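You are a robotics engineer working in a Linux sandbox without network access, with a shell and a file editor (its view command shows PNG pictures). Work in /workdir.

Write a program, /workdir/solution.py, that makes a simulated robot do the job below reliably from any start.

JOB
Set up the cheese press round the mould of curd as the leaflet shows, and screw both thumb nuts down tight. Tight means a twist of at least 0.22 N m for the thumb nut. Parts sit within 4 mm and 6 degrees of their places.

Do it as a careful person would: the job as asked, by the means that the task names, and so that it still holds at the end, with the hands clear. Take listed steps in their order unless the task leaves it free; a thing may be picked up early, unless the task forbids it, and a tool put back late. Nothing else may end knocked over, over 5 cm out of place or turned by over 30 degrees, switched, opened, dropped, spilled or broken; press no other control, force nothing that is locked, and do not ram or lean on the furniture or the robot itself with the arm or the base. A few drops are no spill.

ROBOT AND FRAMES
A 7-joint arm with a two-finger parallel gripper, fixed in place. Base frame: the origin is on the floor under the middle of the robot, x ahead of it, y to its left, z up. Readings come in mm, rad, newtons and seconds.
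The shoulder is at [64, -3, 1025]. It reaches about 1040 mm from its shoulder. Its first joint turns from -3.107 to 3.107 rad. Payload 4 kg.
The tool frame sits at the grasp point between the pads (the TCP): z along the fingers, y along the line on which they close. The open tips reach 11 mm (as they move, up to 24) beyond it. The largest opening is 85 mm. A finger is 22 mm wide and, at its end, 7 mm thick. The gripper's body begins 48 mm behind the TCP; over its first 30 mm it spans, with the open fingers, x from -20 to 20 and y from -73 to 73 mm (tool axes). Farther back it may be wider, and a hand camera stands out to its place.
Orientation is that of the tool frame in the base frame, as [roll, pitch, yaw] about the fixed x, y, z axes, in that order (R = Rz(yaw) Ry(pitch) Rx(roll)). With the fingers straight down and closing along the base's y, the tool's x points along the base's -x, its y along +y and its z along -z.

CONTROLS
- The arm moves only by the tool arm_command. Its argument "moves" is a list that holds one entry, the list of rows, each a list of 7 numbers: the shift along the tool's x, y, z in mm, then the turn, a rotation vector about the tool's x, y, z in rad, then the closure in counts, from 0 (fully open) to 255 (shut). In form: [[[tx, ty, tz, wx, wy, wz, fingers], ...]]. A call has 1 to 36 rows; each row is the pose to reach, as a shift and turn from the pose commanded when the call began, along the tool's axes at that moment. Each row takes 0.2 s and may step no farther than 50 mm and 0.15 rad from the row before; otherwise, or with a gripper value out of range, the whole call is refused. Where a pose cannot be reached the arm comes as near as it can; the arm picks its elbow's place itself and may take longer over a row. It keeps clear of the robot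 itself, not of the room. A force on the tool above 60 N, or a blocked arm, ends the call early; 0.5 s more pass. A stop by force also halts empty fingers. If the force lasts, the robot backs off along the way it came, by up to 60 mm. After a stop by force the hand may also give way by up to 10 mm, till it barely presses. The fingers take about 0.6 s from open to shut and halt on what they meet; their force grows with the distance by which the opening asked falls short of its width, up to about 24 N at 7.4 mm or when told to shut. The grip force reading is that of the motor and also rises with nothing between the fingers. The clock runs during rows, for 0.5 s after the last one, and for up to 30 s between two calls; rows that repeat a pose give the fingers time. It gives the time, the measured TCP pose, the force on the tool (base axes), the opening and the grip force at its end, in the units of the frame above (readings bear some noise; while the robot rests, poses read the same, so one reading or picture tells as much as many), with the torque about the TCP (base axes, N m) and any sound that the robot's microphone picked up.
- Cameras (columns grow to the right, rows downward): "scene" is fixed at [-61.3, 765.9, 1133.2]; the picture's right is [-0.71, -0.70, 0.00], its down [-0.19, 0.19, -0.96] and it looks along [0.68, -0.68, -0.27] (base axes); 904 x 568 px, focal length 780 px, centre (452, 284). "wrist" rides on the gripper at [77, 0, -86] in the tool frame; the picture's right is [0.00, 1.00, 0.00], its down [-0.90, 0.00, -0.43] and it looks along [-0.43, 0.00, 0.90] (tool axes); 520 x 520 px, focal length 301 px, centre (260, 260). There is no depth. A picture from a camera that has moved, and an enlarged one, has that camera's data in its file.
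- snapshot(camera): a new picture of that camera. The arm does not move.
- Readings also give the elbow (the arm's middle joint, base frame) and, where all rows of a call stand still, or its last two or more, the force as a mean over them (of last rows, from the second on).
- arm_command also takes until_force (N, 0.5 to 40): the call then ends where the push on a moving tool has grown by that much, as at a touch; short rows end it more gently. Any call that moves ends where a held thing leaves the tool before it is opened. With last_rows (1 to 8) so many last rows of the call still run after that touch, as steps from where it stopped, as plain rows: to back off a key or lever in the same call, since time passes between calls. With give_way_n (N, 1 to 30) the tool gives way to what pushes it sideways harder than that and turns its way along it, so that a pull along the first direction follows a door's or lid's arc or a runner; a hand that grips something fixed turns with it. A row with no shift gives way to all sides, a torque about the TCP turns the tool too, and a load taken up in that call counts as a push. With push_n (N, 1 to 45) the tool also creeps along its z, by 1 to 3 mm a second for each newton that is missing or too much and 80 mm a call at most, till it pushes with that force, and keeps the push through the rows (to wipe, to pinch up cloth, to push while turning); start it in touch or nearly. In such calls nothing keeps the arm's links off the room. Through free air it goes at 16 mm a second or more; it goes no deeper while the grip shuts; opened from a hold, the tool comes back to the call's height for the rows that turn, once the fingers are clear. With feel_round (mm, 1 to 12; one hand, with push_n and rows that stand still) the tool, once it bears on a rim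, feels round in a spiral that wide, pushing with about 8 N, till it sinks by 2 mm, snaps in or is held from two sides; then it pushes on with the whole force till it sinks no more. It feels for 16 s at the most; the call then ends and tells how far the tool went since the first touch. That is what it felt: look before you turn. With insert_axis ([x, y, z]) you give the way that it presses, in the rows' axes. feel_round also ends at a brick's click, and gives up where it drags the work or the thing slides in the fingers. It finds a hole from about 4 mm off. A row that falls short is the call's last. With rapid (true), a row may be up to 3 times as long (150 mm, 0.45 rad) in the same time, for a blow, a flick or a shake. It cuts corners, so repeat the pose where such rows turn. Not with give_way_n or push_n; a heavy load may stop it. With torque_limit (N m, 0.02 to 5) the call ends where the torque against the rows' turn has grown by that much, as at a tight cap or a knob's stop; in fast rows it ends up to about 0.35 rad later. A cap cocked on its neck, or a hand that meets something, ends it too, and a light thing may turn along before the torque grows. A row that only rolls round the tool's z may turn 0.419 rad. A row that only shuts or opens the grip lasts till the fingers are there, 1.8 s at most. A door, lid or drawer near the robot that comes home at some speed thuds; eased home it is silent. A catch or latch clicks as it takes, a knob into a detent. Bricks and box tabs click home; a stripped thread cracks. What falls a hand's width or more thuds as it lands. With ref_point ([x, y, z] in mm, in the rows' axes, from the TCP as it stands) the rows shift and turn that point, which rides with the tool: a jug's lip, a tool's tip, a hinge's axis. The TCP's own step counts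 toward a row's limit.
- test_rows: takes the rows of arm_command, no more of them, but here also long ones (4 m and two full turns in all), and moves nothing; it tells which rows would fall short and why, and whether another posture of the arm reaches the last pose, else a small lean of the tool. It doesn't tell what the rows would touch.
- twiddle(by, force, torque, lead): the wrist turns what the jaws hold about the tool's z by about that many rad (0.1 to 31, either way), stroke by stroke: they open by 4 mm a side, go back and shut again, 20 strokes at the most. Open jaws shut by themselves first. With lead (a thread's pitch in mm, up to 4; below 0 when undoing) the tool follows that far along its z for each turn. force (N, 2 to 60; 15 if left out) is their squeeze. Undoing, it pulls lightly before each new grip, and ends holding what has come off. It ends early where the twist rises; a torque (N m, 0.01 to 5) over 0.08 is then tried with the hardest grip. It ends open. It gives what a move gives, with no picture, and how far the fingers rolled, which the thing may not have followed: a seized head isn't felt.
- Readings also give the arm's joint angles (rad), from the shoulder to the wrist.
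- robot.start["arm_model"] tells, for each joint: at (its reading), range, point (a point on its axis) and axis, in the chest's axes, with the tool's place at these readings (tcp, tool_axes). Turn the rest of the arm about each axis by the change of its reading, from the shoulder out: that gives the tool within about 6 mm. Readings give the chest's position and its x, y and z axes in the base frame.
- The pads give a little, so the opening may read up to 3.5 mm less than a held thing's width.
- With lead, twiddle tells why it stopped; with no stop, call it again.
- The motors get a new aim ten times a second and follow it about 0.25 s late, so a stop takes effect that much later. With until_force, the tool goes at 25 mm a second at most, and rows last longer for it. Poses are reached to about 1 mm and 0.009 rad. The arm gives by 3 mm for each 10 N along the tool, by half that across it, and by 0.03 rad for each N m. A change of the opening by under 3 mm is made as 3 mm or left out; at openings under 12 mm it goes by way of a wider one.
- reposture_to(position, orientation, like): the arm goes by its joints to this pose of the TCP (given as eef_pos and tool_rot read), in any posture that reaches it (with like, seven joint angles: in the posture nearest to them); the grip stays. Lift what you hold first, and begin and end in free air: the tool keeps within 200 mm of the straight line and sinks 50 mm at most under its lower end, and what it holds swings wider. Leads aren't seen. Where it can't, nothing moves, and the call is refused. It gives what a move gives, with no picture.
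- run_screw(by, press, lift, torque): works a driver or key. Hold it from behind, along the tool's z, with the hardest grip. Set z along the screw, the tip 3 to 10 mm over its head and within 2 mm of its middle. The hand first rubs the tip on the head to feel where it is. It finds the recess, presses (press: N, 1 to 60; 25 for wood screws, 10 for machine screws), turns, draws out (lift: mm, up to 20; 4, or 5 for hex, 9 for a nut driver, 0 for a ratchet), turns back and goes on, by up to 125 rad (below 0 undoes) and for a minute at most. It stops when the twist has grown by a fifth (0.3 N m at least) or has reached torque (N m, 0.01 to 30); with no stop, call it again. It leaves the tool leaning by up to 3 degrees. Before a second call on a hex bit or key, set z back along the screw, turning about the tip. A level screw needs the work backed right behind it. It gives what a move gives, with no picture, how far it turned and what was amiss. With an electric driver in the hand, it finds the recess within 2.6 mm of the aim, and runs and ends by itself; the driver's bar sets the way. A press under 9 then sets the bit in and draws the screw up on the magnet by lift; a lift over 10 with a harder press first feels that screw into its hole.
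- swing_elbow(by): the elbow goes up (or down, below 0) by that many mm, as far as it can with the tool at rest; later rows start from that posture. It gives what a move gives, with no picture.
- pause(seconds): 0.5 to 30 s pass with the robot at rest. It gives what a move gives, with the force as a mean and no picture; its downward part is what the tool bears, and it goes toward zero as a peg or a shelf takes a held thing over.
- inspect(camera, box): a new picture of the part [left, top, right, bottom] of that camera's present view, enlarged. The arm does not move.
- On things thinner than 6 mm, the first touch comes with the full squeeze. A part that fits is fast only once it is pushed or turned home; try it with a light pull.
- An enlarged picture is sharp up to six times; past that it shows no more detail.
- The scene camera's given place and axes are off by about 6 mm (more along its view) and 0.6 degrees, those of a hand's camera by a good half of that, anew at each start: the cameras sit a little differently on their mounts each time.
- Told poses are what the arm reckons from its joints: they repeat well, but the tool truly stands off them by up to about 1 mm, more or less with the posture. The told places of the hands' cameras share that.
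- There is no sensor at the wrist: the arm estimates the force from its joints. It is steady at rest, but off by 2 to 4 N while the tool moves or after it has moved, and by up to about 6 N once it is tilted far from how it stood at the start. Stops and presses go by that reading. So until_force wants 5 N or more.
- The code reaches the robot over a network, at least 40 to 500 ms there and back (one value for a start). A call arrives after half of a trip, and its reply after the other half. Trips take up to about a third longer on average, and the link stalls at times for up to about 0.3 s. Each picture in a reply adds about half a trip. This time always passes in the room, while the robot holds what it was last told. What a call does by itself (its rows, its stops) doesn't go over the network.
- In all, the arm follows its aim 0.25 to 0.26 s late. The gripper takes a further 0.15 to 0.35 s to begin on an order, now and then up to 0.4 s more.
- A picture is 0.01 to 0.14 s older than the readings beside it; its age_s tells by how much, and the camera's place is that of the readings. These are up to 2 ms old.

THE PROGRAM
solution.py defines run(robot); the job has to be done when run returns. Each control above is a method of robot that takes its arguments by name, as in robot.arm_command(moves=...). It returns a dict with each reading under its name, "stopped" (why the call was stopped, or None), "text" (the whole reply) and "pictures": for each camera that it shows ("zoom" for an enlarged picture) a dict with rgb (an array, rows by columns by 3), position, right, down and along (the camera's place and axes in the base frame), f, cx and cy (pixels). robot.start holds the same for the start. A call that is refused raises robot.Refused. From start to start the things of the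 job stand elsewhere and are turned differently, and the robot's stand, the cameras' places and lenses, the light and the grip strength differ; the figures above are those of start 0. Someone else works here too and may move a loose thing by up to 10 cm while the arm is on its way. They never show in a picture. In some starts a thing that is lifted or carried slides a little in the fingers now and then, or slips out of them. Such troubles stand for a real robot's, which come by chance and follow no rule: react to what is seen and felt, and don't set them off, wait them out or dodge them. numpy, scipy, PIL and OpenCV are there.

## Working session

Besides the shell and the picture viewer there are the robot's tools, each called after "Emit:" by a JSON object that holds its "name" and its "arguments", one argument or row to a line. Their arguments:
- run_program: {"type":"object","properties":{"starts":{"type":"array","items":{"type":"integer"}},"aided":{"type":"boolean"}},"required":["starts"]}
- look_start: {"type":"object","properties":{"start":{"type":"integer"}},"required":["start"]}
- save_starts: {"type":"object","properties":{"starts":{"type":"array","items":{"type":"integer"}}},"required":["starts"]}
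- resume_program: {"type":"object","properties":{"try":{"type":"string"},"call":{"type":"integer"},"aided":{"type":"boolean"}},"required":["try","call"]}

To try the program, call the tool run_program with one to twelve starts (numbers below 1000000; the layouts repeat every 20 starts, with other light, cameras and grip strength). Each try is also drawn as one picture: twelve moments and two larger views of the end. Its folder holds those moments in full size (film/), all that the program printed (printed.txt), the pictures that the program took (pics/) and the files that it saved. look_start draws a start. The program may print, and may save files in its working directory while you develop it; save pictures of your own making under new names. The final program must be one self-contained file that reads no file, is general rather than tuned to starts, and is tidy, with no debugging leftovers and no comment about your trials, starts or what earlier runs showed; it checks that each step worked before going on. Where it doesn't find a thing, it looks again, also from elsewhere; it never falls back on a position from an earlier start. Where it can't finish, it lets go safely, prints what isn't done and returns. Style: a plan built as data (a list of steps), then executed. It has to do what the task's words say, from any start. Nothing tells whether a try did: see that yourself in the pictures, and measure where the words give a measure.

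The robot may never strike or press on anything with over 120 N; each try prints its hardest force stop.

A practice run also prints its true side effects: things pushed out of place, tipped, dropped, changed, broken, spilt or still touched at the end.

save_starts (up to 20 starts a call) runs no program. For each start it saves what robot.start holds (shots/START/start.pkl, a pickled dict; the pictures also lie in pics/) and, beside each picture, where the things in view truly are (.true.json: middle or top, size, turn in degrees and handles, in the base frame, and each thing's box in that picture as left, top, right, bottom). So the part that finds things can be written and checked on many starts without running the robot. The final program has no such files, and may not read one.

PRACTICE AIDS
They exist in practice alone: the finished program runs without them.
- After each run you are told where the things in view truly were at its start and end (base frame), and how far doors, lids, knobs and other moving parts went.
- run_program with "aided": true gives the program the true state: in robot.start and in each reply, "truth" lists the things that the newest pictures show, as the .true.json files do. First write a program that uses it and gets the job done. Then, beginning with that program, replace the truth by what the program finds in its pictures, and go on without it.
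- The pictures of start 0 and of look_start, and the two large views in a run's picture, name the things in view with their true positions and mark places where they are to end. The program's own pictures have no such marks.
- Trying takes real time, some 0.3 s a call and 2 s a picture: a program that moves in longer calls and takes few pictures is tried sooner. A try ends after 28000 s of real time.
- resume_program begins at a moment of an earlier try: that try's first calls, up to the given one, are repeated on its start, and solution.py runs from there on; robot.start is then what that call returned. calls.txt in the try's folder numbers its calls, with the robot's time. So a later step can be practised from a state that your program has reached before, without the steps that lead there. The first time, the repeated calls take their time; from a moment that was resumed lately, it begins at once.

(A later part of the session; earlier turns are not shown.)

```bash
cd /workdir/dev && wc -l p*.py d_log.py build.sh && cat build.sh && cat p1_shapes.py
```

```text
  234 p1_shapes.py
  256 p2_vision.py
  166 p3_arm.py
  182 p4_bench.py
  344 p5_steps.py
   68 d_log.py
    3 build.sh
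 1253 total
#!/bin/bash
# usage: build.sh [extra dev modules...]
cd /workdir/dev; cat p[0-9]_*.py "$@" > ../solution.py; python3 -m py_compile ../solution.py && wc -l ../solution.py
"""Sets up the cheese press round the mould of curd and tightens both thumb nuts.

Lengths are in mm, angles in rad, places in the robot's base frame. Parts are found by
fitting models of their shapes to pictures from the wrist camera.
"""
import itertools
from collections import namedtuple
from contextlib import suppress
from dataclasses import dataclass

import cv2
import numpy as np
from scipy import ndimage, sparse
from scipy.spatial import Delaunay, cKDTree
from scipy.spatial.transform import Rotation

X, Y, Z = np.eye(3)
TABLE = 740.0                               # height of the table top
WORK_AREA = (290, 930, -420, 660)           # x and y limits of the search for parts
RODS = (-85.0, 85.0)                        # the rods' places along the base and the bars


class Trouble(Exception):
    """Something did not go as planned."""


# ---------------------------------------------------------------- geometry

def unit(v):
    return v / np.maximum(np.linalg.norm(v, axis=-1, keepdims=True), 1e-9)


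def turn(vector):
    return Rotation.from_rotvec(vector).as_matrix()


def turn_vector(R):
    return Rotation.from_matrix(R).as_rotvec()


def wrap(angle, period=2 * np.pi):
    return (angle + period / 2) % period - period / 2


def bearing(v):
    return float(np.arctan2(v[1], v[0]))


def direction(angle):
    return np.array([np.cos(angle), np.sin(angle), 0.0])


def at_height(point, z):
    return np.array([point[0], point[1], z], float)


@dataclass
class Pose:
    p: np.ndarray
    R: np.ndarray

    def __matmul__(self, other):
        return Pose(self.p + self.R @ other.p, self.R @ other.R)

    def inverse(self):
        return Pose(-self.R.T @ self.p, self.R.T)

    def out(self, points):
        return points @ self.R.T + self.p

    def into(self, points):
        return (points - self.p) @ self.R

    def turned(self, R, about):
        return Pose(about + R @ (self.p - about), R @ self.R)

    def shifted(self, by):
        return Pose(self.p + by, self.R)

    @property
    def tilt(self):
        return float(np.arccos(np.clip(self.R[2, 2], -1, 1)))


HERE = Pose(np.zeros(3), np.eye(3))


class Round(namedtuple("Round", "r low high bevel bore x", defaults=(0.0, 0.0, 0.0))):
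    """An upright cylinder or tube with bevelled ends."""

    def distance(self, P):
        out = np.hypot(P[..., 0] - self.x, P[..., 1])
        side = np.maximum(out - self.r, self.bore - out) if self.bore else out - self.r
        end = np.maximum(self.low - P[..., 2], P[..., 2] - self.high)
        inside = np.maximum(np.maximum(side, end), (side + end + self.bevel) * 0.707)
        return np.where((side > 0) & (end > 0), np.maximum(inside, np.hypot(side, end)), inside)

    def edges(self, eye=None):
        """Points and tangents of the rims, and of the outline as seen from `eye`."""
        b, rims = self.bevel, set()
        for r, top in [(self.r, self.r - b)] + [(self.bore, self.bore + b)] * bool(self.bore):
            rims |= {(top, self.high), (r, self.high - b), (r, self.low + b)}
        for r, z in sorted(rims):
            a = np.linspace(0, 2 * np.pi, int(np.clip(r * 3, 24, 90)), endpoint=False)
            radial = np.c_[np.cos(a), np.sin(a), 0 * a]
            yield r * radial + [self.x, 0, z], np.cross(Z, radial)
        if eye is not None and np.hypot(*eye[:2]) > 1.1 * self.r:
            z = np.arange(self.low + b + 1, self.high - b, 2.5)[:, None]
            for side in (-1, 1):
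                a = bearing(eye) + side * np.arccos(self.r / np.hypot(*eye[:2]))
                yield self.r * direction(a) + z * Z, np.tile(Z, (len(z), 1))


class Box(namedtuple("Box", "low high")):
    """A box between two corners."""

    def distance(self, P):
        d = np.maximum(self.low - P, P - self.high)
        return np.linalg.norm(np.maximum(d, 0), axis=-1) + np.minimum(d.max(-1), 0)

    def edges(self, eye):
        for axis, corner in itertools.product(range(3), self.corners):
            if corner[axis] == self.low[axis]:
                along = np.eye(3)[axis]
                s = np.arange(2, self.high[axis] - self.low[axis] - 1, 4.0)[:, None]
                yield corner + s * along, np.tile(along, (len(s), 1))

    @property
    def corners(self):
        return np.array(list(itertools.product(*zip(self.low, self.high))), float)


class Shape:
    """Solids less holes, and the colours of their skin. The origin is the middle of the foot."""

    def __init__(self, solids, holes, *colours):
        self.solids, self.holes, self.colours = solids, holes, colours
        self.round = isinstance(solids[0], Round)
        self.half = np.max([(s.r, s.r) if self.round else s.high[:2] for s in solids], 0)
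        self.height = max(s.high if self.round else s.high[2] for s in solids)
        self.radius = np.linalg.norm([*self.half[self.round:], self.height / 2])
        self.skin = self.surface()
        points = np.vstack([self.edges(1e4 * Z)[0], self.skin])
        self.hull = points[np.unique(np.round(points / 7), axis=0, return_index=True)[1]]

    def distance(self, P):
        d = np.min([s.distance(P) for s in self.solids], 0)
        return np.max([d] + [-h.distance(P) for h in self.holes], 0)

    def surface(self):
        step = max(1.5, np.sqrt(self.half.prod()) / 14)
        axes = [np.arange(-h - step, h + 2 * step, step) for h in self.half]
        P = np.stack(np.meshgrid(*axes, np.arange(-step, self.height + 2 * step, step)), -1).reshape(-1, 3)
        P = P[abs(self.distance(P)) < step / 2 + 0.01]
        for _ in range(3):
            slope = np.stack([self.distance(P + e) - self.distance(P - e) for e in np.eye(3) * 0.05], -1)
            P = P - unit(slope) * self.distance(P)[:, None]
        return P[abs(self.distance(P)) < 0.1]

    def edges(self, eye):
        edges = itertools.chain(*(s.edges(eye) for s in self.solids), *(h.edges() for h in self.holes))
        P, T = map(np.vstack, zip(*edges))
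        real = abs(self.distance(P)) < 0.3
        return P[real], T[real]


@dataclass(eq=False)
class Thing:
    kind: str
    pose: Pose

    @property
    def shape(self):
        return SHAPES[self.kind]

    def distance(self, P):
        return self.shape.distance(self.pose.into(P))

    @property
    def middle(self):
        return self.pose.out(Z * self.shape.height / 2)


# ---------------------------------------------------------------- the parts and the hand

# Colours as (red - green, green - blue, brightness) on a log scale, relative to the table
# top: first the mean, then the tolerance.
COLOURS = {
    "curd": ((0.08, 0.45, -0.1), (0.1, 0.2, 0.5)),
    "pine": ((0.09, 0.19, 0.1), (0.07, 0.11, 0.5)),
    "walnut": ((0.48, 0.32, -0.95), (0.17, 0.2, 0.6)),
    "beech": ((0.30, 0.48, -0.15), (0.13, 0.22, 0.5)),
    "brass": ((0.37, 0.85, -0.55), (0.2, 0.4, 0.7)),
    "blue": ((-0.46, -0.38, -0.35), (0.25, 0.25, 0.6)),
    "black": ((0.08, 0.0, -1.6), (0.2, 0.25, 0.55)),
    "white": ((-0.04, -0.05, 0.35), (0.1, 0.15, 0.35)),
    "steel": ((0.08, 0.07, -0.4), (0.1, 0.15, 0.6)),
    "coil": ((0.02, -0.02, -0.25), (0.15, 0.2, 1.2)),
}
ROD_HOLES = [Round(4.8, -0.25, 18.25, x=x) for x in RODS]
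SHAPES = {
    "base": Shape([Box((-110, -75, 0), (110, 75, 32))], [Round(61, 26, 32.25)], "pine"),
    "rod": Shape([Round(4, 0, 179, 0.8)], [], "steel"),
    "pan": Shape([Round(60, 0, 18, 0, 58), Round(50, 3, 9, 1, 46), Round(58.5, 0, 4)], [], "steel"),
    "mould": Shape([Round(45, 0, 72, 0, 42), Round(42.5, 0, 49)], [], "white", "curd"),
    "follower": Shape([Round(40, 0, 8, 0.8), Round(9, 6, 26, 2)], [], "blue"),
    "block": Shape([Round(20, 0, 40, 0.8, 9.6)], [], "beech"),
    "dark bar": Shape([Box((-105, -17, 0), (105, 17, 18))], ROD_HOLES + [Round(9.5, 8, 18.25)], "walnut"),
    "post": Shape([Round(9, 0, 85, 0.8)], [], "white"),
    "seat": Shape([Round(14, 0, 10, 0.8, 4.8)], [], "brass"),
    "spring": Shape([Round(9.2, 0, 36, 1.2, 6)], [], "coil"),
    "pale bar": Shape([Box((-105, -17, 0), (105, 17, 16))],
                      [hole._replace(high=16.25) for hole in ROD_HOLES] + [Round(10.5, -0.25, 16.25)], "pine"),
    "nut": Shape([Round(17.3, 6, 20, 1.5), Round(9, 0, 7)], [Round(4, -0.25, 20.25)], "black"),
}


def fingertip(opening):
    """How far the fingertips reach beyond the TCP."""
    return float(np.sqrt(57.5 ** 2 - (opening / 2 - 5.5) ** 2) - 33)


def finger_boxes(opening):
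    """The fingers and their links, in the tool frame."""
    y, z = opening / 2, fingertip(opening)
    finger = [((-11, y, z - 38), (11, y + 7, z)), ((-9, y + 7, z - 40), (9, y + 14, z - 5)),
              ((-18, y + 1, z - 57), (18, y + 31, z - 38)), ((-20, 9, -90), (20, max(y + 31, 62), z - 55))]
    mirrored = [((a[0], -b[1], a[2]), (b[0], -a[1], b[2])) for a, b in finger]
    return [Box(*b) for b in finger + mirrored] + [Box((-20, -38, -80), (20, 38, -48))]


# The gripper's body, the wrist, its fitting and the camera, in the tool frame.
WRIST_BOXES = [Box((-55, -42, -130), (42, 42, -80)), Box((-46, -46, -340), (46, 46, -130)),
               Box((40, -46, -175), (85, 46, -140)), Box((42, -20, -125), (108, 20, -76))]
```

```bash
cd /workdir/dev && cat p2_vision.py
```

```text
# ---------------------------------------------------------------- seeing

def smooth(image, sigma):
    return cv2.GaussianBlur(image, (0, 0), sigma)


def edge_field(image, sigma):
    """Edges as vectors at twice their angle, of length near 1 where the edge is clear."""
    image = smooth(image, sigma)
    gx, gy = (cv2.Sobel(image, cv2.CV_32F, *d, scale=sigma / 8) for d in ((1, 0), (0, 1)))
    xx, yy, xy = (np.einsum("ijk,ijk->ij", a, b) for a, b in ((gx, gx), (gy, gy), (gx, gy)))
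    return np.dstack([xx - yy, 2 * xy]) / (xx + yy + 0.03 ** 2)[..., None]


def edge_pattern(tangents):
    """What `edge_field` holds at edges that run this way."""
    twice = 2 * np.arctan2(tangents[:, 1], tangents[:, 0])
    return -np.c_[np.cos(twice), np.sin(twice)]


class View:
    """A picture from the wrist camera. `seat` corrects the told place of the camera."""

    def __init__(self, picture, tool, opening, seat):
        self.rgb, self.f = picture["rgb"], picture["f"]
        self.centre = np.array([picture["cx"], picture["cy"]])
        axes = np.array([picture[k] for k in ("right", "down", "along")], float).T
        self.told = Pose(np.array(picture["position"], float), Rotation.from_matrix(axes).as_matrix())
        self.tool, self.camera = tool, self.told @ seat
        self.log = smooth(np.log(self.rgb.astype(np.float32) + 6), 0.7)
        self.free = np.pad(np.ones(np.subtract(self.rgb.shape[:2], 6), np.float32), 3)
        for box in finger_boxes(opening):
            outline = cv2.convexHull(np.int32(self.project(tool.out(box.corners))))
            cv2.fillConvexPoly(self.free, outline, 0)
        self.fields = {}

    def project(self, P):
        local = self.camera.into(P)
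        return local[..., :2] / np.maximum(local[..., 2:], 5) * self.f + self.centre

    def sample(self, image, P):
        uv = (self.project(P) - 0.5).astype(np.float32)
        return cv2.remap(image, uv, None, cv2.INTER_LINEAR, borderMode=cv2.BORDER_REPLICATE)

    def pixel(self, point):
        """The size of a pixel at this point."""
        return max(self.camera.into(point)[2], 5) / self.f

    def sees(self, P, things):
        """Which points are in the picture and hidden neither by the hand nor by these things."""
        seen = self.sample(self.free, P[None])[0] > 0.9
        way = unit(self.camera.p - P)
        for thing in things:
            radius = thing.shape.radius
            depth = ((thing.middle - P) * way).sum(1, keepdims=True)
            near = seen & (np.linalg.norm(P + way * np.maximum(depth, 0) - thing.middle, axis=1) < radius)
            if near.any():
                first = np.maximum(depth[near] - radius, 0.6)
                steps = first + (depth[near] + radius - first) * np.linspace(0, 1, 36) ** 1.7
                rays = P[near, None] + way[near, None] * steps[..., None]
                seen[near] = (thing.distance(rays) > -0.12).all(1)
        return seen

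    def edges_of(self, group, others):
        """The visible edge points of a group of things, and their tangents."""
        edges = [(t.pose, *t.shape.edges(t.pose.into(self.camera.p))) for t in group]
        P = np.vstack([pose.out(P) for pose, P, _ in edges])
        T = np.vstack([T @ pose.R.T for pose, _, T in edges])
        seen = self.sees(P, [*group, *(t for t in others if t not in group)])
        return P[seen], T[seen]

    def edge_match(self, P, T, moved, blur):
        """How well the picture's edges run along these, for each set of moved points."""
        sigma = max(1.4 ** round(np.log(blur / self.pixel(P.mean(0))) / np.log(1.4)), 0.8)
        if sigma not in self.fields:
            self.fields[sigma] = edge_field(self.log, sigma)
        pattern = edge_pattern(self.project(P + T) - self.project(P))
        return np.einsum("ijk,jk->i", self.sample(self.fields[sigma], moved), pattern)

    def edge_offsets(self, P, T, across, reach):
        """How far across each edge the picture's edge lies, and its clearness."""
        pixel = self.pixel(P.mean(0))
        reach = max(reach, 1.6 * pixel)
        s = np.linspace(-1.5 * reach, 1.5 * reach, 49)
        line = P[:, None] + s[:, None] * across[:, None]
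        profile = sum(self.sample(self.log, line + k * T[:, None]) for k in (-0.5, 0, 0.5)) / 3
        sigma = max(pixel * 0.7, reach / 10, 0.08) / (s[1] - s[0])
        slope = np.linalg.norm(ndimage.gaussian_filter1d(profile, sigma, axis=1, order=1), axis=-1) * sigma
        peaks = (slope == ndimage.maximum_filter1d(slope, 3, axis=1)) & (abs(s) <= reach)
        merit = peaks * np.sqrt(slope) * np.exp(-(s / reach) ** 2)
        best = merit.argmax(1)
        strength = slope[np.arange(len(P)), best] * (merit.max(1) > 0)
        return s[best], strength ** 2 / (strength ** 2 + 0.02 ** 2)


def likeness(log, colours, white):
    """How like the nearest of some colours these pixels are, from 0 to 1."""
    tones = (log - white) @ np.float32([[1, 0, 0], [-1, 1, 1], [0, -1, 0]])
    offs = [(((tones - mean) / spread) ** 2).sum(-1) for mean, spread in np.float32([COLOURS[c] for c in colours])]
    return np.exp(-np.min(offs, 0) / 2)


def motions(view, P, frame, doubt):
    """How the points move before the camera as each of the twelve unknowns of a fit changes."""
    parts = []
    for sign, pose in ((1, frame), (-1, view.camera)):
        axes = sign * pose.R.T[:, None]
        parts += [axes + 0 * P, np.cross(axes, P - pose.p)]
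    return np.vstack(parts) * doubt[:, None, None]


def search(edges, frame, doubt):
    """The change, in units of the doubt, that matches best: tried at random, ever more finely."""
    skip = sum(len(P) for _, P, _ in edges) // (150 + 25 * len(edges)) + 1
    edges = [(view, P[::skip], T[::skip], motions(view, P[::skip], frame, doubt)) for view, P, T in edges]
    reach = np.mean([np.sqrt((moves ** 2).sum((0, 2)).mean()) for *_, moves in edges])
    unknowns, chance, results = np.count_nonzero(doubt), np.random.default_rng(0), []
    for _ in range(min(unknowns - 1, 5) or 1):
        best = np.zeros((1, 12))
        for size in (0.6, 0.3, 0.15, 0.08, 0.04):
            tries = best[chance.integers(len(best), size=min(30 * unknowns ** 2, 750))]
            tries = np.clip(tries + size * chance.normal(size=tries.shape), -1.2, 1.2) * (doubt > 0)
            tries, blur = np.vstack([best, tries]), max(reach * size / 14, 0.35)
            match = sum(view.edge_match(P, T, P + np.tensordot(tries, moves, 1), blur) for view, P, T, moves in edges)
            match *= 1 - 0.04 * (tries ** 2).sum(1)
            best = tries[np.argsort(-match)[:10]]
        results.append((match.max(), best[0]))
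    return max(results, key=lambda result: result[0])[1]


def refinement(edges, frame, doubt, reach):
    """The change, in units of the doubt, that lays the edges on those seen within reach."""
    rows = []
    for view, P, T in edges:
        across = unit(np.cross(T, P - view.camera.p))
        slopes = (motions(view, P, frame, doubt) * across).sum(2).T
        rows.append(np.column_stack([slopes, *view.edge_offsets(P, T, across, reach)]))
    rows, step = np.vstack(rows), np.zeros(12)
    A, offset, clearness = rows[:, :12], rows[:, 12], rows[:, 13]
    for spread in (1.0, 0.6, 0.4, 0.3):
        weight = clearness / (1 + ((offset - A @ step) / (spread * reach)) ** 2) ** 2
        step = np.linalg.solve(A.T * weight @ A + 4 * np.eye(12), A.T * weight @ offset)
    return step


def fit(views, group, others, doubt, frame=None, camera_doubt=(0,) * 6):
    """Moves a rigid group of things till its edges lie on those in the pictures.

    `doubt` is how far its place and turn may be off, along and about the axes of `frame`.
    With `camera_doubt` the camera's seat on the hand is fitted too, and the views are set by it.
    """
    doubt = np.r_[doubt, camera_doubt]
    frame = frame or HERE.shifted(np.mean([t.middle for t in group], 0))
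    for reaches in ([None], [1.0, 0.8, 0.6, 0.45]):
        edges = [(view, *view.edges_of(group, others)) for view in views]
        edges = [e for e in edges if len(e[1]) > 8]
        for reach in reaches if edges else []:
            step = doubt * (refinement(edges, frame, doubt, reach) if reach else search(edges, frame, doubt))
            change = frame @ Pose(step[:3], turn(step[3:6])) @ frame.inverse()
            edges = [(view, change.out(P), T @ change.R.T) for view, P, T in edges]
            for thing in group:
                thing.pose = change @ thing.pose
            for view in views:
                view.camera = view.camera @ Pose(step[6:9], turn(step[9:]))


Rating = namedtuple("Rating", "edges colour seen")


def rate(views, thing, others, white):
    """How well the thing's edges and colour agree with the pictures, and how much of it shows."""
    edge, colour, counts = 0.0, 0.0, np.zeros(2)
    skin = thing.pose.out(thing.shape.skin[::len(thing.shape.skin) // 300 + 1])
    for view in views:
        P, T = view.edges_of([thing], others)
        seen = skin[view.sees(skin, [thing, *(t for t in others if t is not thing)])]
        if len(P) and len(seen):
            edge += view.edge_match(P, T, P[None], 0.4)[0]
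            colour += likeness(view.sample(view.log, seen[None]), thing.shape.colours, white).sum()
            counts += len(P), len(seen)
    return Rating(max(edge, 0) / (counts[0] + 10), colour / (counts[1] + 5), counts[1] / len(skin))


class Map:
    """Several pictures laid over each other as the table looks from above."""

    STEP = 1.5

    def __init__(self, views, white):
        x0, x1, y0, y1 = WORK_AREA
        x, y = np.meshgrid(np.arange(x0, x1, self.STEP), np.arange(y0, y1, self.STEP))
        self.cells, self.views, self.white = np.dstack([x, y, TABLE + 0 * x]), views, white

    def layers(self, height, colours):
        """Edges and likeness to some colours on a plane at this height over the table."""
        total, count = 0.0, 0.3
        for view in self.views:
            P = self.cells + height * Z
            log, free = view.sample(view.log, P), view.sample(view.free, P)[..., None]
            total = total + free * np.dstack([edge_field(log, 0.9), likeness(log, colours, self.white)])
            count = count + free
        return total / count

    def response(self, layer, P, values):
        reach = int(np.abs(P[:, :2]).max() / self.STEP) + 2
        kernel = np.zeros((2 * reach + 1,) * 2, np.float32)
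        column, row = np.int32(np.round(P[:, :2] / self.STEP)).T + reach
        np.add.at(kernel, (row, column), values / len(P))
        return cv2.filter2D(layer, -1, kernel, borderType=cv2.BORDER_CONSTANT)

    def guesses(self, kind, count):
        """The places where a part of this kind most likely stands."""
        shape = SHAPES[kind]
        P, T = shape.edges(1e4 * Z)
        height = shape.solids[0].high if shape.round else shape.height
        rim = (abs(P[:, 2] - height) < 2.5) & (abs(T[:, 2]) < 0.1)
        skin = shape.skin[shape.distance(shape.skin + Z) > 0.5]
        layers = self.layers(height, shape.colours)
        yaws = [0.0] if shape.round else np.radians(np.arange(0, 180, 3))
        best, best_yaw = np.zeros((2, *self.cells.shape[:2]), np.float32)
        for yaw in yaws:
            R = turn(yaw * Z)
            pattern = edge_pattern(T[rim] @ R.T)
            edges = sum(self.response(layers[..., k], P[rim] @ R.T, pattern[:, k]) for k in (0, 1))
            score = np.maximum(edges, 0) ** 2 * (self.response(layers[..., 2], skin @ R.T, 1.0) + 0.1)
            best_yaw[score > best], best = yaw, np.maximum(score, best)
        rows, columns = np.nonzero(best == ndimage.maximum_filter(best, 15))
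        for k in np.argsort(-best[rows, columns])[:count]:
            cell = rows[k], columns[k]
            yield Thing(kind, Pose(self.cells[cell].copy(), turn(best_yaw[cell] * Z)))


def stereo(a, b, step=2.5):
    """Points on what stands over the table, from two pictures taken side by side."""
    baseline = at_height(b.camera.p - a.camera.p, 0)
    u, v = np.meshgrid(np.arange(-700, 700, step), np.arange(-450, 450, step))
    P = at_height(a.camera.p + baseline / 2, TABLE) + np.dstack([u, v]) @ unit(np.array([baseline, np.cross(Z, baseline)]))
    free = [view.sample(view.free, P) > 0.9 for view in (a, b)]
    matcher = cv2.StereoSGBM_create(-56, 176, 7, 1200, 7000, 1, 31, 12, 200, 2, cv2.STEREO_SGBM_MODE_SGBM_3WAY)
    shifts = matcher.compute(*(view.sample(view.rgb, P) * f[..., None] for view, f in zip((a, b), free))) / 16
    rows, columns = np.nonzero((shifts > 0) & free[0])
    shift, P = shifts[rows, columns], P[rows, columns]
    P = P + (a.camera.p - P) * (shift / (shift + np.linalg.norm(baseline) / step))[:, None]
    return P[free[1][rows, np.maximum(np.int32(columns - shift), 0)] & (P[:, 2] > TABLE + 12)]


def standing(P):
    """The points thinned out, and without patches that float in the air."""
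    _, first, count = np.unique(np.round(P / 12), axis=0, return_index=True, return_counts=True)
    P = P[first[count > 3]]
    pairs = cKDTree(P).query_pairs(32, output_type="ndarray")
    links = sparse.coo_matrix((np.ones(len(pairs)), pairs.T), shape=(len(P),) * 2)
    patch = sparse.csgraph.connected_components(links, directed=False)[1]
    return P[np.isin(patch, patch[P[:, 2] < TABLE + 35]) | (np.bincount(patch)[patch] > 60)]
```

```bash
cd /workdir/dev && cat p3_arm.py
```

```text
# ---------------------------------------------------------------- the arm

SHOULDER = np.array([60.0, 0.0, 1025.0])
UPPER_ARM, FOREARM, HAND = 420.8, 314.4, 309.5
JITTER = np.diag([0.4] * 3 + [0.003] * 3) ** 2      # scatter of the reached pose about the commanded one


class Lost(Trouble):
    """The part has left the fingers."""


def attitude(heading, lean=0.0):
    """Fingers down, the camera's side facing `heading`, the fingers leant towards that side."""
    return turn(heading * Z) @ np.diag([1.0, -1.0, -1.0]) @ turn(lean * Y)


def heading_of(tool):
    return bearing(np.cross(Z, tool.R[:, 1]))


def azimuth(point):
    return bearing(point - SHOULDER)


def roll_of(tool):
    """About the angle of the arm's last joint."""
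    return wrap(heading_of(tool) - azimuth(tool.p))


def spare_reach(tool):
    """How far this pose lies inside the arm's reach."""
    way = tool.p - HAND * tool.R[:, 2] - SHOULDER
    span = np.linalg.norm(way)
    corner = np.arccos(np.clip((span ** 2 + FOREARM ** 2 - UPPER_ARM ** 2) / (2 * span * FOREARM), -1, 1))
    rise = np.arcsin(way[2] / span) - corner
    bend = np.arccos((direction(bearing(way)) * np.cos(rise) + Z * np.sin(rise)) @ tool.R[:, 2])
    return min(728 - span, span - 265, (1.98 - bend) * 200, (bend - 0.3) * 200)


def within_reach(tool):
    """The pose, drawn in or pushed out as far as the arm needs."""
    outward = direction(azimuth(tool.p))
    way = outward if (tool.p - HAND * tool.R[:, 2] - SHOULDER) @ outward < 300 else -outward
    poses = (tool.shifted(way * s) for s in range(0, 400, 3))
    return next((pose for pose in poses if spare_reach(pose) >= 0), tool)


def line(start, end, step):
    """Poses from `start` to `end`; the hand turns the way round that its last joint allows."""
    sweep = azimuth(end.p) + roll_of(end) - azimuth(start.p) - roll_of(start)
    bend = turn_vector((turn(sweep * Z) @ start.R).T @ end.R)
    rows = max(np.linalg.norm(end.p - start.p) / step, (abs(sweep) + np.linalg.norm(bend)) / 0.13, 1)
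    return [Pose(start.p + k * (end.p - start.p), turn(k * sweep * Z) @ start.R @ turn(k * bend))
            for k in np.linspace(0, 1, int(np.ceil(rows - 0.02)) + 1)[1:]]


def thinned(start, poses, step):
    """As few of the poses as keep the rows within this step."""
    kept = [start]
    for pose, following in zip(poses, poses[1:]):
        if len(line(kept[-1], following, step)) > 1:
            kept += line(kept[-1], pose, step)
    return kept[1:] + line(kept[-1], poses[-1], step)


class Arm:
    """Moves the tool and the fingers, and takes pictures."""

    def __init__(self, robot):
        self.robot, self.opening, self.camera_seat = robot, 85.0, HERE
        self.held_width = None
        self.take_up(robot.start)
        first = View(robot.start["pictures"]["wrist"], self.tool, self.width, HERE)
        self.mount = self.tool.inverse() @ first.told
        self.focus, self.side = first.f, len(first.rgb)

    def read(self, reply):
        self.reply, self.width = reply, reply["grip_width"]
        R = Rotation.from_euler("xyz", reply["tool_rot"]).as_matrix()
        self.tool = Pose(np.array(reply["eef_pos"], float), R)

    def take_up(self, reply):
        """Goes on from a pose that was not commanded here."""
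        self.read(reply)
        self.aim, self.aim_doubt = self.tool, JITTER

    def follow(self, poses, guard=None):
        """Runs through these poses. With a guard, in N, it stops at a touch and then returns True."""
        options = {"until_force": guard} if guard else {}
        poses = [pose for a, b in zip([self.aim, *poses], poses) for pose in line(a, b, 45)]
        for first in range(0, len(poses), 22):
            stretch = [self.aim, *poses[first:first + 22]]
            steps = [self.aim.inverse() @ pose for pose in stretch[1:]]
            rows = [[*s.p.tolist(), *turn_vector(s.R).tolist(), 3 * (85 - self.opening)] for s in steps]
            reply = self.robot.arm_command(moves=[rows], **options)
            self.read(reply)
            touched = bool(guard) and "as much as was asked" in (reply["stopped"] or "")
            fault = reply["stopped"] or "out of reach" in reply["text"] and "out of reach"
            if touched:
                passed = [p for a, b in zip(stretch, stretch[1:]) for p in line(a, b, 0.2)]
                self.aim = min(passed, key=lambda pose: np.linalg.norm(pose.p - self.tool.p))
                self.aim_doubt = self.aim_doubt + JITTER / 2
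            elif fault:
                self.take_up(reply)
            else:
                self.settle(stretch[-1])
            if self.held_width and self.width < min(self.held_width / 2, 8):
                self.held_width = None
                raise Lost("the part slipped out of the fingers")
            if touched:
                return True
            if fault:
                raise Trouble("the arm stopped: " + fault)
        return False

    def settle(self, aim):
        """Keeps track of the commanded pose, about which the readings scatter, with a Kalman filter."""
        carry = np.eye(6)
        carry[:3, 3:] = np.cross(np.eye(3), aim.p - self.aim.p).T
        doubt = carry @ self.aim_doubt @ carry.T + JITTER / 100
        gain = doubt @ np.linalg.inv(doubt + JITTER) * (np.linalg.norm(self.reply["wrist_force"]) < 6)
        off = gain @ np.r_[self.tool.p - aim.p, turn_vector(self.tool.R @ aim.R.T)]
        self.aim, self.aim_doubt = Pose(aim.p + off[:3], turn(off[3:]) @ aim.R), doubt - gain @ doubt

    def move(self, goal, step=25.0, guard=None):
        return self.follow(line(self.aim, goal, step), guard)

    def rise(self, by):
        self.follow([within_reach(pose) for pose in line(self.aim, self.aim.shifted(by * Z), 11)])

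    def unwind(self):
        """Turns the last joint away from its stop."""
        angle = self.reply["joint angles"][6]
        if abs(angle) > 2.2:
            self.follow([self.aim.turned(turn(-np.sign(angle) * 0.13 * k * Z), self.aim.p) for k in range(1, 8)])

    def straighten(self):
        """Brings the elbow and the wrist back to their plain posture. It wants free air."""
        joints = self.reply["joint angles"]
        if abs(joints[2]) > 0.7 or abs(joints[4]) > 1.4:
            like = [azimuth(self.tool.p), 0.2, 0.0, 1.5, 0.0, 1.0, float(roll_of(self.tool))]
            with suppress(self.robot.Refused):
                self.take_up(self.robot.reposture_to(position=self.reply["eef_pos"],
                                                     orientation=self.reply["tool_rot"], like=like))

    def fingers(self, opening):
        self.opening, self.held_width = float(opening), None
        for _ in range(3):
            before = self.width
            self.follow([self.aim])
            if abs(self.width - opening) < 1.5 or abs(self.width - before) < 0.5:
                break

    def look(self, point=None, radius=None):
        """The whole picture, or an enlarged one of a ball round this point."""
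        if point is None:
            picture = self.robot.snapshot(camera="wrist")["pictures"]["wrist"]
        else:
            x, y, z = (self.tool @ self.mount @ self.camera_seat).into(point)
            half = np.clip(radius * self.focus * np.linalg.norm([x, y, z]) / z ** 2, self.side / 12, self.side / 2)
            middle = np.clip(np.array([x, y]) / z * self.focus + self.side / 2, half, self.side - half)
            box = [*np.int32(middle - half).tolist(), *(np.int32(middle - half) + int(2 * half)).tolist()]
            picture = self.robot.inspect(camera="wrist", box=box)["pictures"]["zoom"]
        return View(picture, self.tool, self.width, self.camera_seat)
```

```bash
cd /workdir/dev && cat p4_bench.py
```

```text
# ---------------------------------------------------------------- the table and what is on it

# The loose parts and their numbers, those that are easiest to tell first.
KIT = {"follower": 1, "dark bar": 1, "pale bar": 1, "mould": 1, "pan": 1, "block": 1,
       "nut": 2, "seat": 2, "post": 1, "spring": 2}
# Rows from which the table is looked over, as x, heading and the stops in y. The sets take turns.
SURVEYS = [[(370, 0, (-400, -230, -60, 110, 280, 450)), (630, 0, (390, 210, 30, -150, -330)), (570, -1.6, (-270, -170))],
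           [(440, 0, (-310, -140, 30, 200, 370, 530)), (690, 0, (290, 120, -50, -220))]]


def sideways(thing, reach):
    """The doubt about a thing that stands level, and may be off by so much."""
    return [reach, reach, 0, 0, 0, 0 if thing.shape.round else reach / 170]


class Bench:
    """Knows where everything stands, and takes the hand past it."""

    def __init__(self, arm):
        self.arm = arm
        self.press, self.loose = {}, []         # parts that are in place, by name, and the others
        self.held, self.hold = None, None       # the part in the fingers, and its pose in the tool frame
        self.clutter = None                     # points on the things that are no parts
        self.phantoms = []                      # what a closer look showed not to be there
        self.white = None                       # the colour of the table top
        self.ground = np.empty((0, 2))          # points that are known to lie on the table top
        self.surveys = itertools.cycle(SURVEYS)

    @property
    def things(self):
        return [*self.press.values(), *self.loose]

    def rate(self, views, thing):
        return rate(views, thing, self.things + [self.held] * bool(self.held), self.white)

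    def fit(self, views, group, doubt, frame=None):
        fit(views, group, self.things + [self.held] * bool(self.held), doubt, frame)

    def obstacles(self, without=None):
        """Points on everything but the table, each with the distance to keep from it."""
        hulls = np.vstack([t.pose.out(t.shape.hull) for t in self.things if t is not without])
        clutter = np.empty((0, 3)) if self.clutter is None else self.clutter
        return np.vstack([hulls, clutter]), np.r_[np.zeros(len(hulls)), 0.15 * (clutter[:, 2] - TABLE)]

    def gaps(self, tool, opening, obstacles, load=()):
        """The distance to the obstacles from each piece of the hand and of its load."""
        P, margins = tool.into(obstacles[0]), obstacles[1]
        near = (np.hypot(P[:, 0], P[:, 1]) < 170) & (P[:, 2] < 140)
        P, margins = P[near], margins[near]
        pieces = [*finger_boxes(opening), *WRIST_BOXES, *load]
        return np.array([np.min(piece.distance(P) - margins, initial=40) for piece in pieces])

    def travel(self, goal):
        """Takes the hand to a pose, going over whatever is in the way."""
        start, obstacles, best = self.arm.aim, self.obstacles(), (-np.inf, None)
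        load = [Thing(self.held.kind, self.hold)] if self.held else []
        for level in np.arange(0, 360, 30) + max(start.p[2], goal.p[2]):
            stops = [start, *(Pose(at_height(t.p, level), t.R) for t in (start, goal)), goal]
            legs = [[within_reach(pose) for pose in line(a, b, 12)] for a, b in zip(stops, stops[1:])]
            up, over, down = (min(self.gaps(p, self.arm.width, obstacles, load).min() for p in leg) for leg in legs)
            merit = min(up + 17, over, down + 17, 22)
            if merit > best[0] + 2:
                best = merit, legs
            if merit >= 20 or level > 1130:
                break
        if best[0] < 8:
            raise Trouble("there is no free way for the hand")
        for leg in best[1]:
            if np.abs(np.r_[leg[-1].p - self.arm.aim.p, 50 * (leg[-1].R - self.arm.aim.R).ravel()]).max() > 1:
                self.arm.follow(thinned(self.arm.aim, leg, 28 if self.held else 42))

    def view_from(self, point, heading, lean, distance):
        """Takes the camera to look at this point."""
        R = attitude(heading, lean)
        tool = Pose(point - R @ (self.arm.mount.p + distance * unit(Z - 0.15 * X)), R)
        obstacles = self.obstacles()
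        poses = (within_reach(tool.shifted(up * Z)) for up in range(0, 300, 15))
        self.travel(next((p for p in poses if self.gaps(p, self.arm.width, obstacles).min() > 22), tool))

    def survey(self):
        """Looks over the whole table and notes the parts that are not yet in place."""
        arm, views, pairs = self.arm, [], []
        arm.rise(max(1090 - arm.aim.p[2], 0))
        arm.fingers(85)
        for x, heading, stops in next(self.surveys):
            wide = []
            for y in stops:
                path = line(arm.aim, Pose(np.array([x, y, 1090.0]), attitude(heading, 0.44)), 40)
                arm.follow([within_reach(pose) for pose in path])
                arm.straighten()
                views.append(arm.look(arm.tool.p + 140 * direction(heading) - 350 * Z, 210))
                wide += [arm.look()] if self.clutter is None else []
            pairs += zip(wide, wide[1:])
        self.loose = []
        if self.press:
            self.follow_press(views)
        else:
            self.white = np.median(np.vstack([v.log[::4, ::4].reshape(-1, 3) for v in views]), 0)
            self.find_press(views)
        if pairs:
            for view in itertools.chain(*pairs):
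                view.camera = view.told @ arm.camera_seat
            self.clutter = standing(np.vstack([stereo(*pair) for pair in pairs]))
        chart = Map(views, self.white)
        for kind, number in KIT.items():
            number -= sum(t.kind == kind for t in self.press.values())
            for part in self.candidates(chart, kind) if number else []:
                if number and self.has_room(part):
                    self.loose.append(part)
                    number -= 1
            self.clutter = self.clutter[np.min([t.distance(self.clutter) for t in self.things], 0) > 22]
        self.ground = np.vstack([self.ground, *(t.pose.out(t.shape.hull)[:, :2] for t in self.things)])

    def free_spots(self, part):
        """Places among the other things where the part could stand, the nearest first."""
        others, ground = self.obstacles(without=part), Delaunay(self.ground)
        offsets = sorted(itertools.product(range(-200, 201, 20), repeat=2), key=np.linalg.norm)
        for offset in offsets:
            spot = Thing(part.kind, Pose(at_height(part.pose.p[:2] + offset, TABLE), part.pose.R))
            on_table = (ground.find_simplex(spot.pose.out(part.shape.hull)[:, :2]) >= 0).mean() > 0.8
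            if on_table and (spot.distance(others[0]) - others[1]).min() > 22:
                yield spot.pose

    def has_room(self, part):
        """Whether a part can stand here: not inside another one, nor under anything else."""
        over = np.empty((0, 3)) if self.clutter is None else self.clutter
        over = over[over[:, 2] > TABLE + part.shape.height + 20]
        return (all(t.distance(part.pose.out(part.shape.hull)).min() > -3 for t in self.things)
                and (np.linalg.norm((over - part.middle)[:, :2], axis=1) < 25).sum() < 6
                and all(t.kind != part.kind or np.linalg.norm(t.middle - part.middle) > 8 for t in self.phantoms))

    def candidates(self, chart, kind):
        """Parts of this kind that the pictures show, the likeliest first."""
        scores = {}
        for guess in itertools.islice(filter(self.has_room, chart.guesses(kind, 40)), 7):
            self.fit(chart.views, [guess], sideways(guess, 11 if guess.shape.radius > 50 else 5))
            rating = self.rate(chart.views, guess)
            if rating.edges > (0.3 if kind == "spring" else 0.48) and rating.colour > 0.2:
                scores[guess] = rating.edges * min(rating.colour, 0.35)
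        return sorted(scores, key=scores.get, reverse=True)

    def find_press(self, views):
        """Finds the base and its rods, and calibrates the camera on them."""
        base = next(iter(self.candidates(Map(views, self.white), "base")), None)
        if base is None:
            raise Trouble("the base of the press was not found")
        group = [base] + [Thing("rod", base.pose @ HERE.shifted(x * X + 38 * Z)) for x in RODS]
        self.press = dict(zip(("base", "rod 1", "rod 2"), group))
        views = list(views)
        for swing in (-1.6, 0, 1.6):
            self.view_from(base.pose.p + 60 * Z, azimuth(base.pose.p) + swing, 0.05, 380)
            views.append(self.arm.look(base.pose.p + 70 * Z, 170))
        for size in (1.0, 0.4):
            fit(views, group, [], sideways(base, 10 * size), camera_doubt=size * np.repeat([5, 0.01], 3))
        self.arm.camera_seat = views[0].told.inverse() @ views[0].camera

    def follow_press(self, views):
        """Follows the press, with all that is on it, in case it has been shifted."""
        base = self.press["base"]
        before = base.pose
        self.fit(views, [base], sideways(base, 5))
        if self.rate(views, base).edges < 0.45:
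            guesses = list(Map(views, self.white).guesses("base", 5))
            for guess in guesses:
                fit(views, [guess], [], sideways(guess, 8))
            pose = max([base, *guesses], key=lambda t: rate(views, t, [], self.white).edges).pose
            base.pose = pose if pose.R[:, 0] @ before.R[:, 0] > 0 else pose @ Pose(0 * Z, turn(np.pi * Z))
        for thing in self.press.values():
            if thing is not base:
                thing.pose = base.pose @ before.inverse() @ thing.pose

    def view_press(self):
        """A picture of the press from the front."""
        base = self.press["base"].pose
        ahead = bearing(base.R[:, 1] * np.sign(base.R[:, 1] @ direction(azimuth(base.p))))
        self.view_from(base.p + 130 * Z, ahead, 0.65, 320)
        self.arm.straighten()
        view = self.arm.look(base.p + 120 * Z, 150)
        self.follow_press([view])
        return view
```

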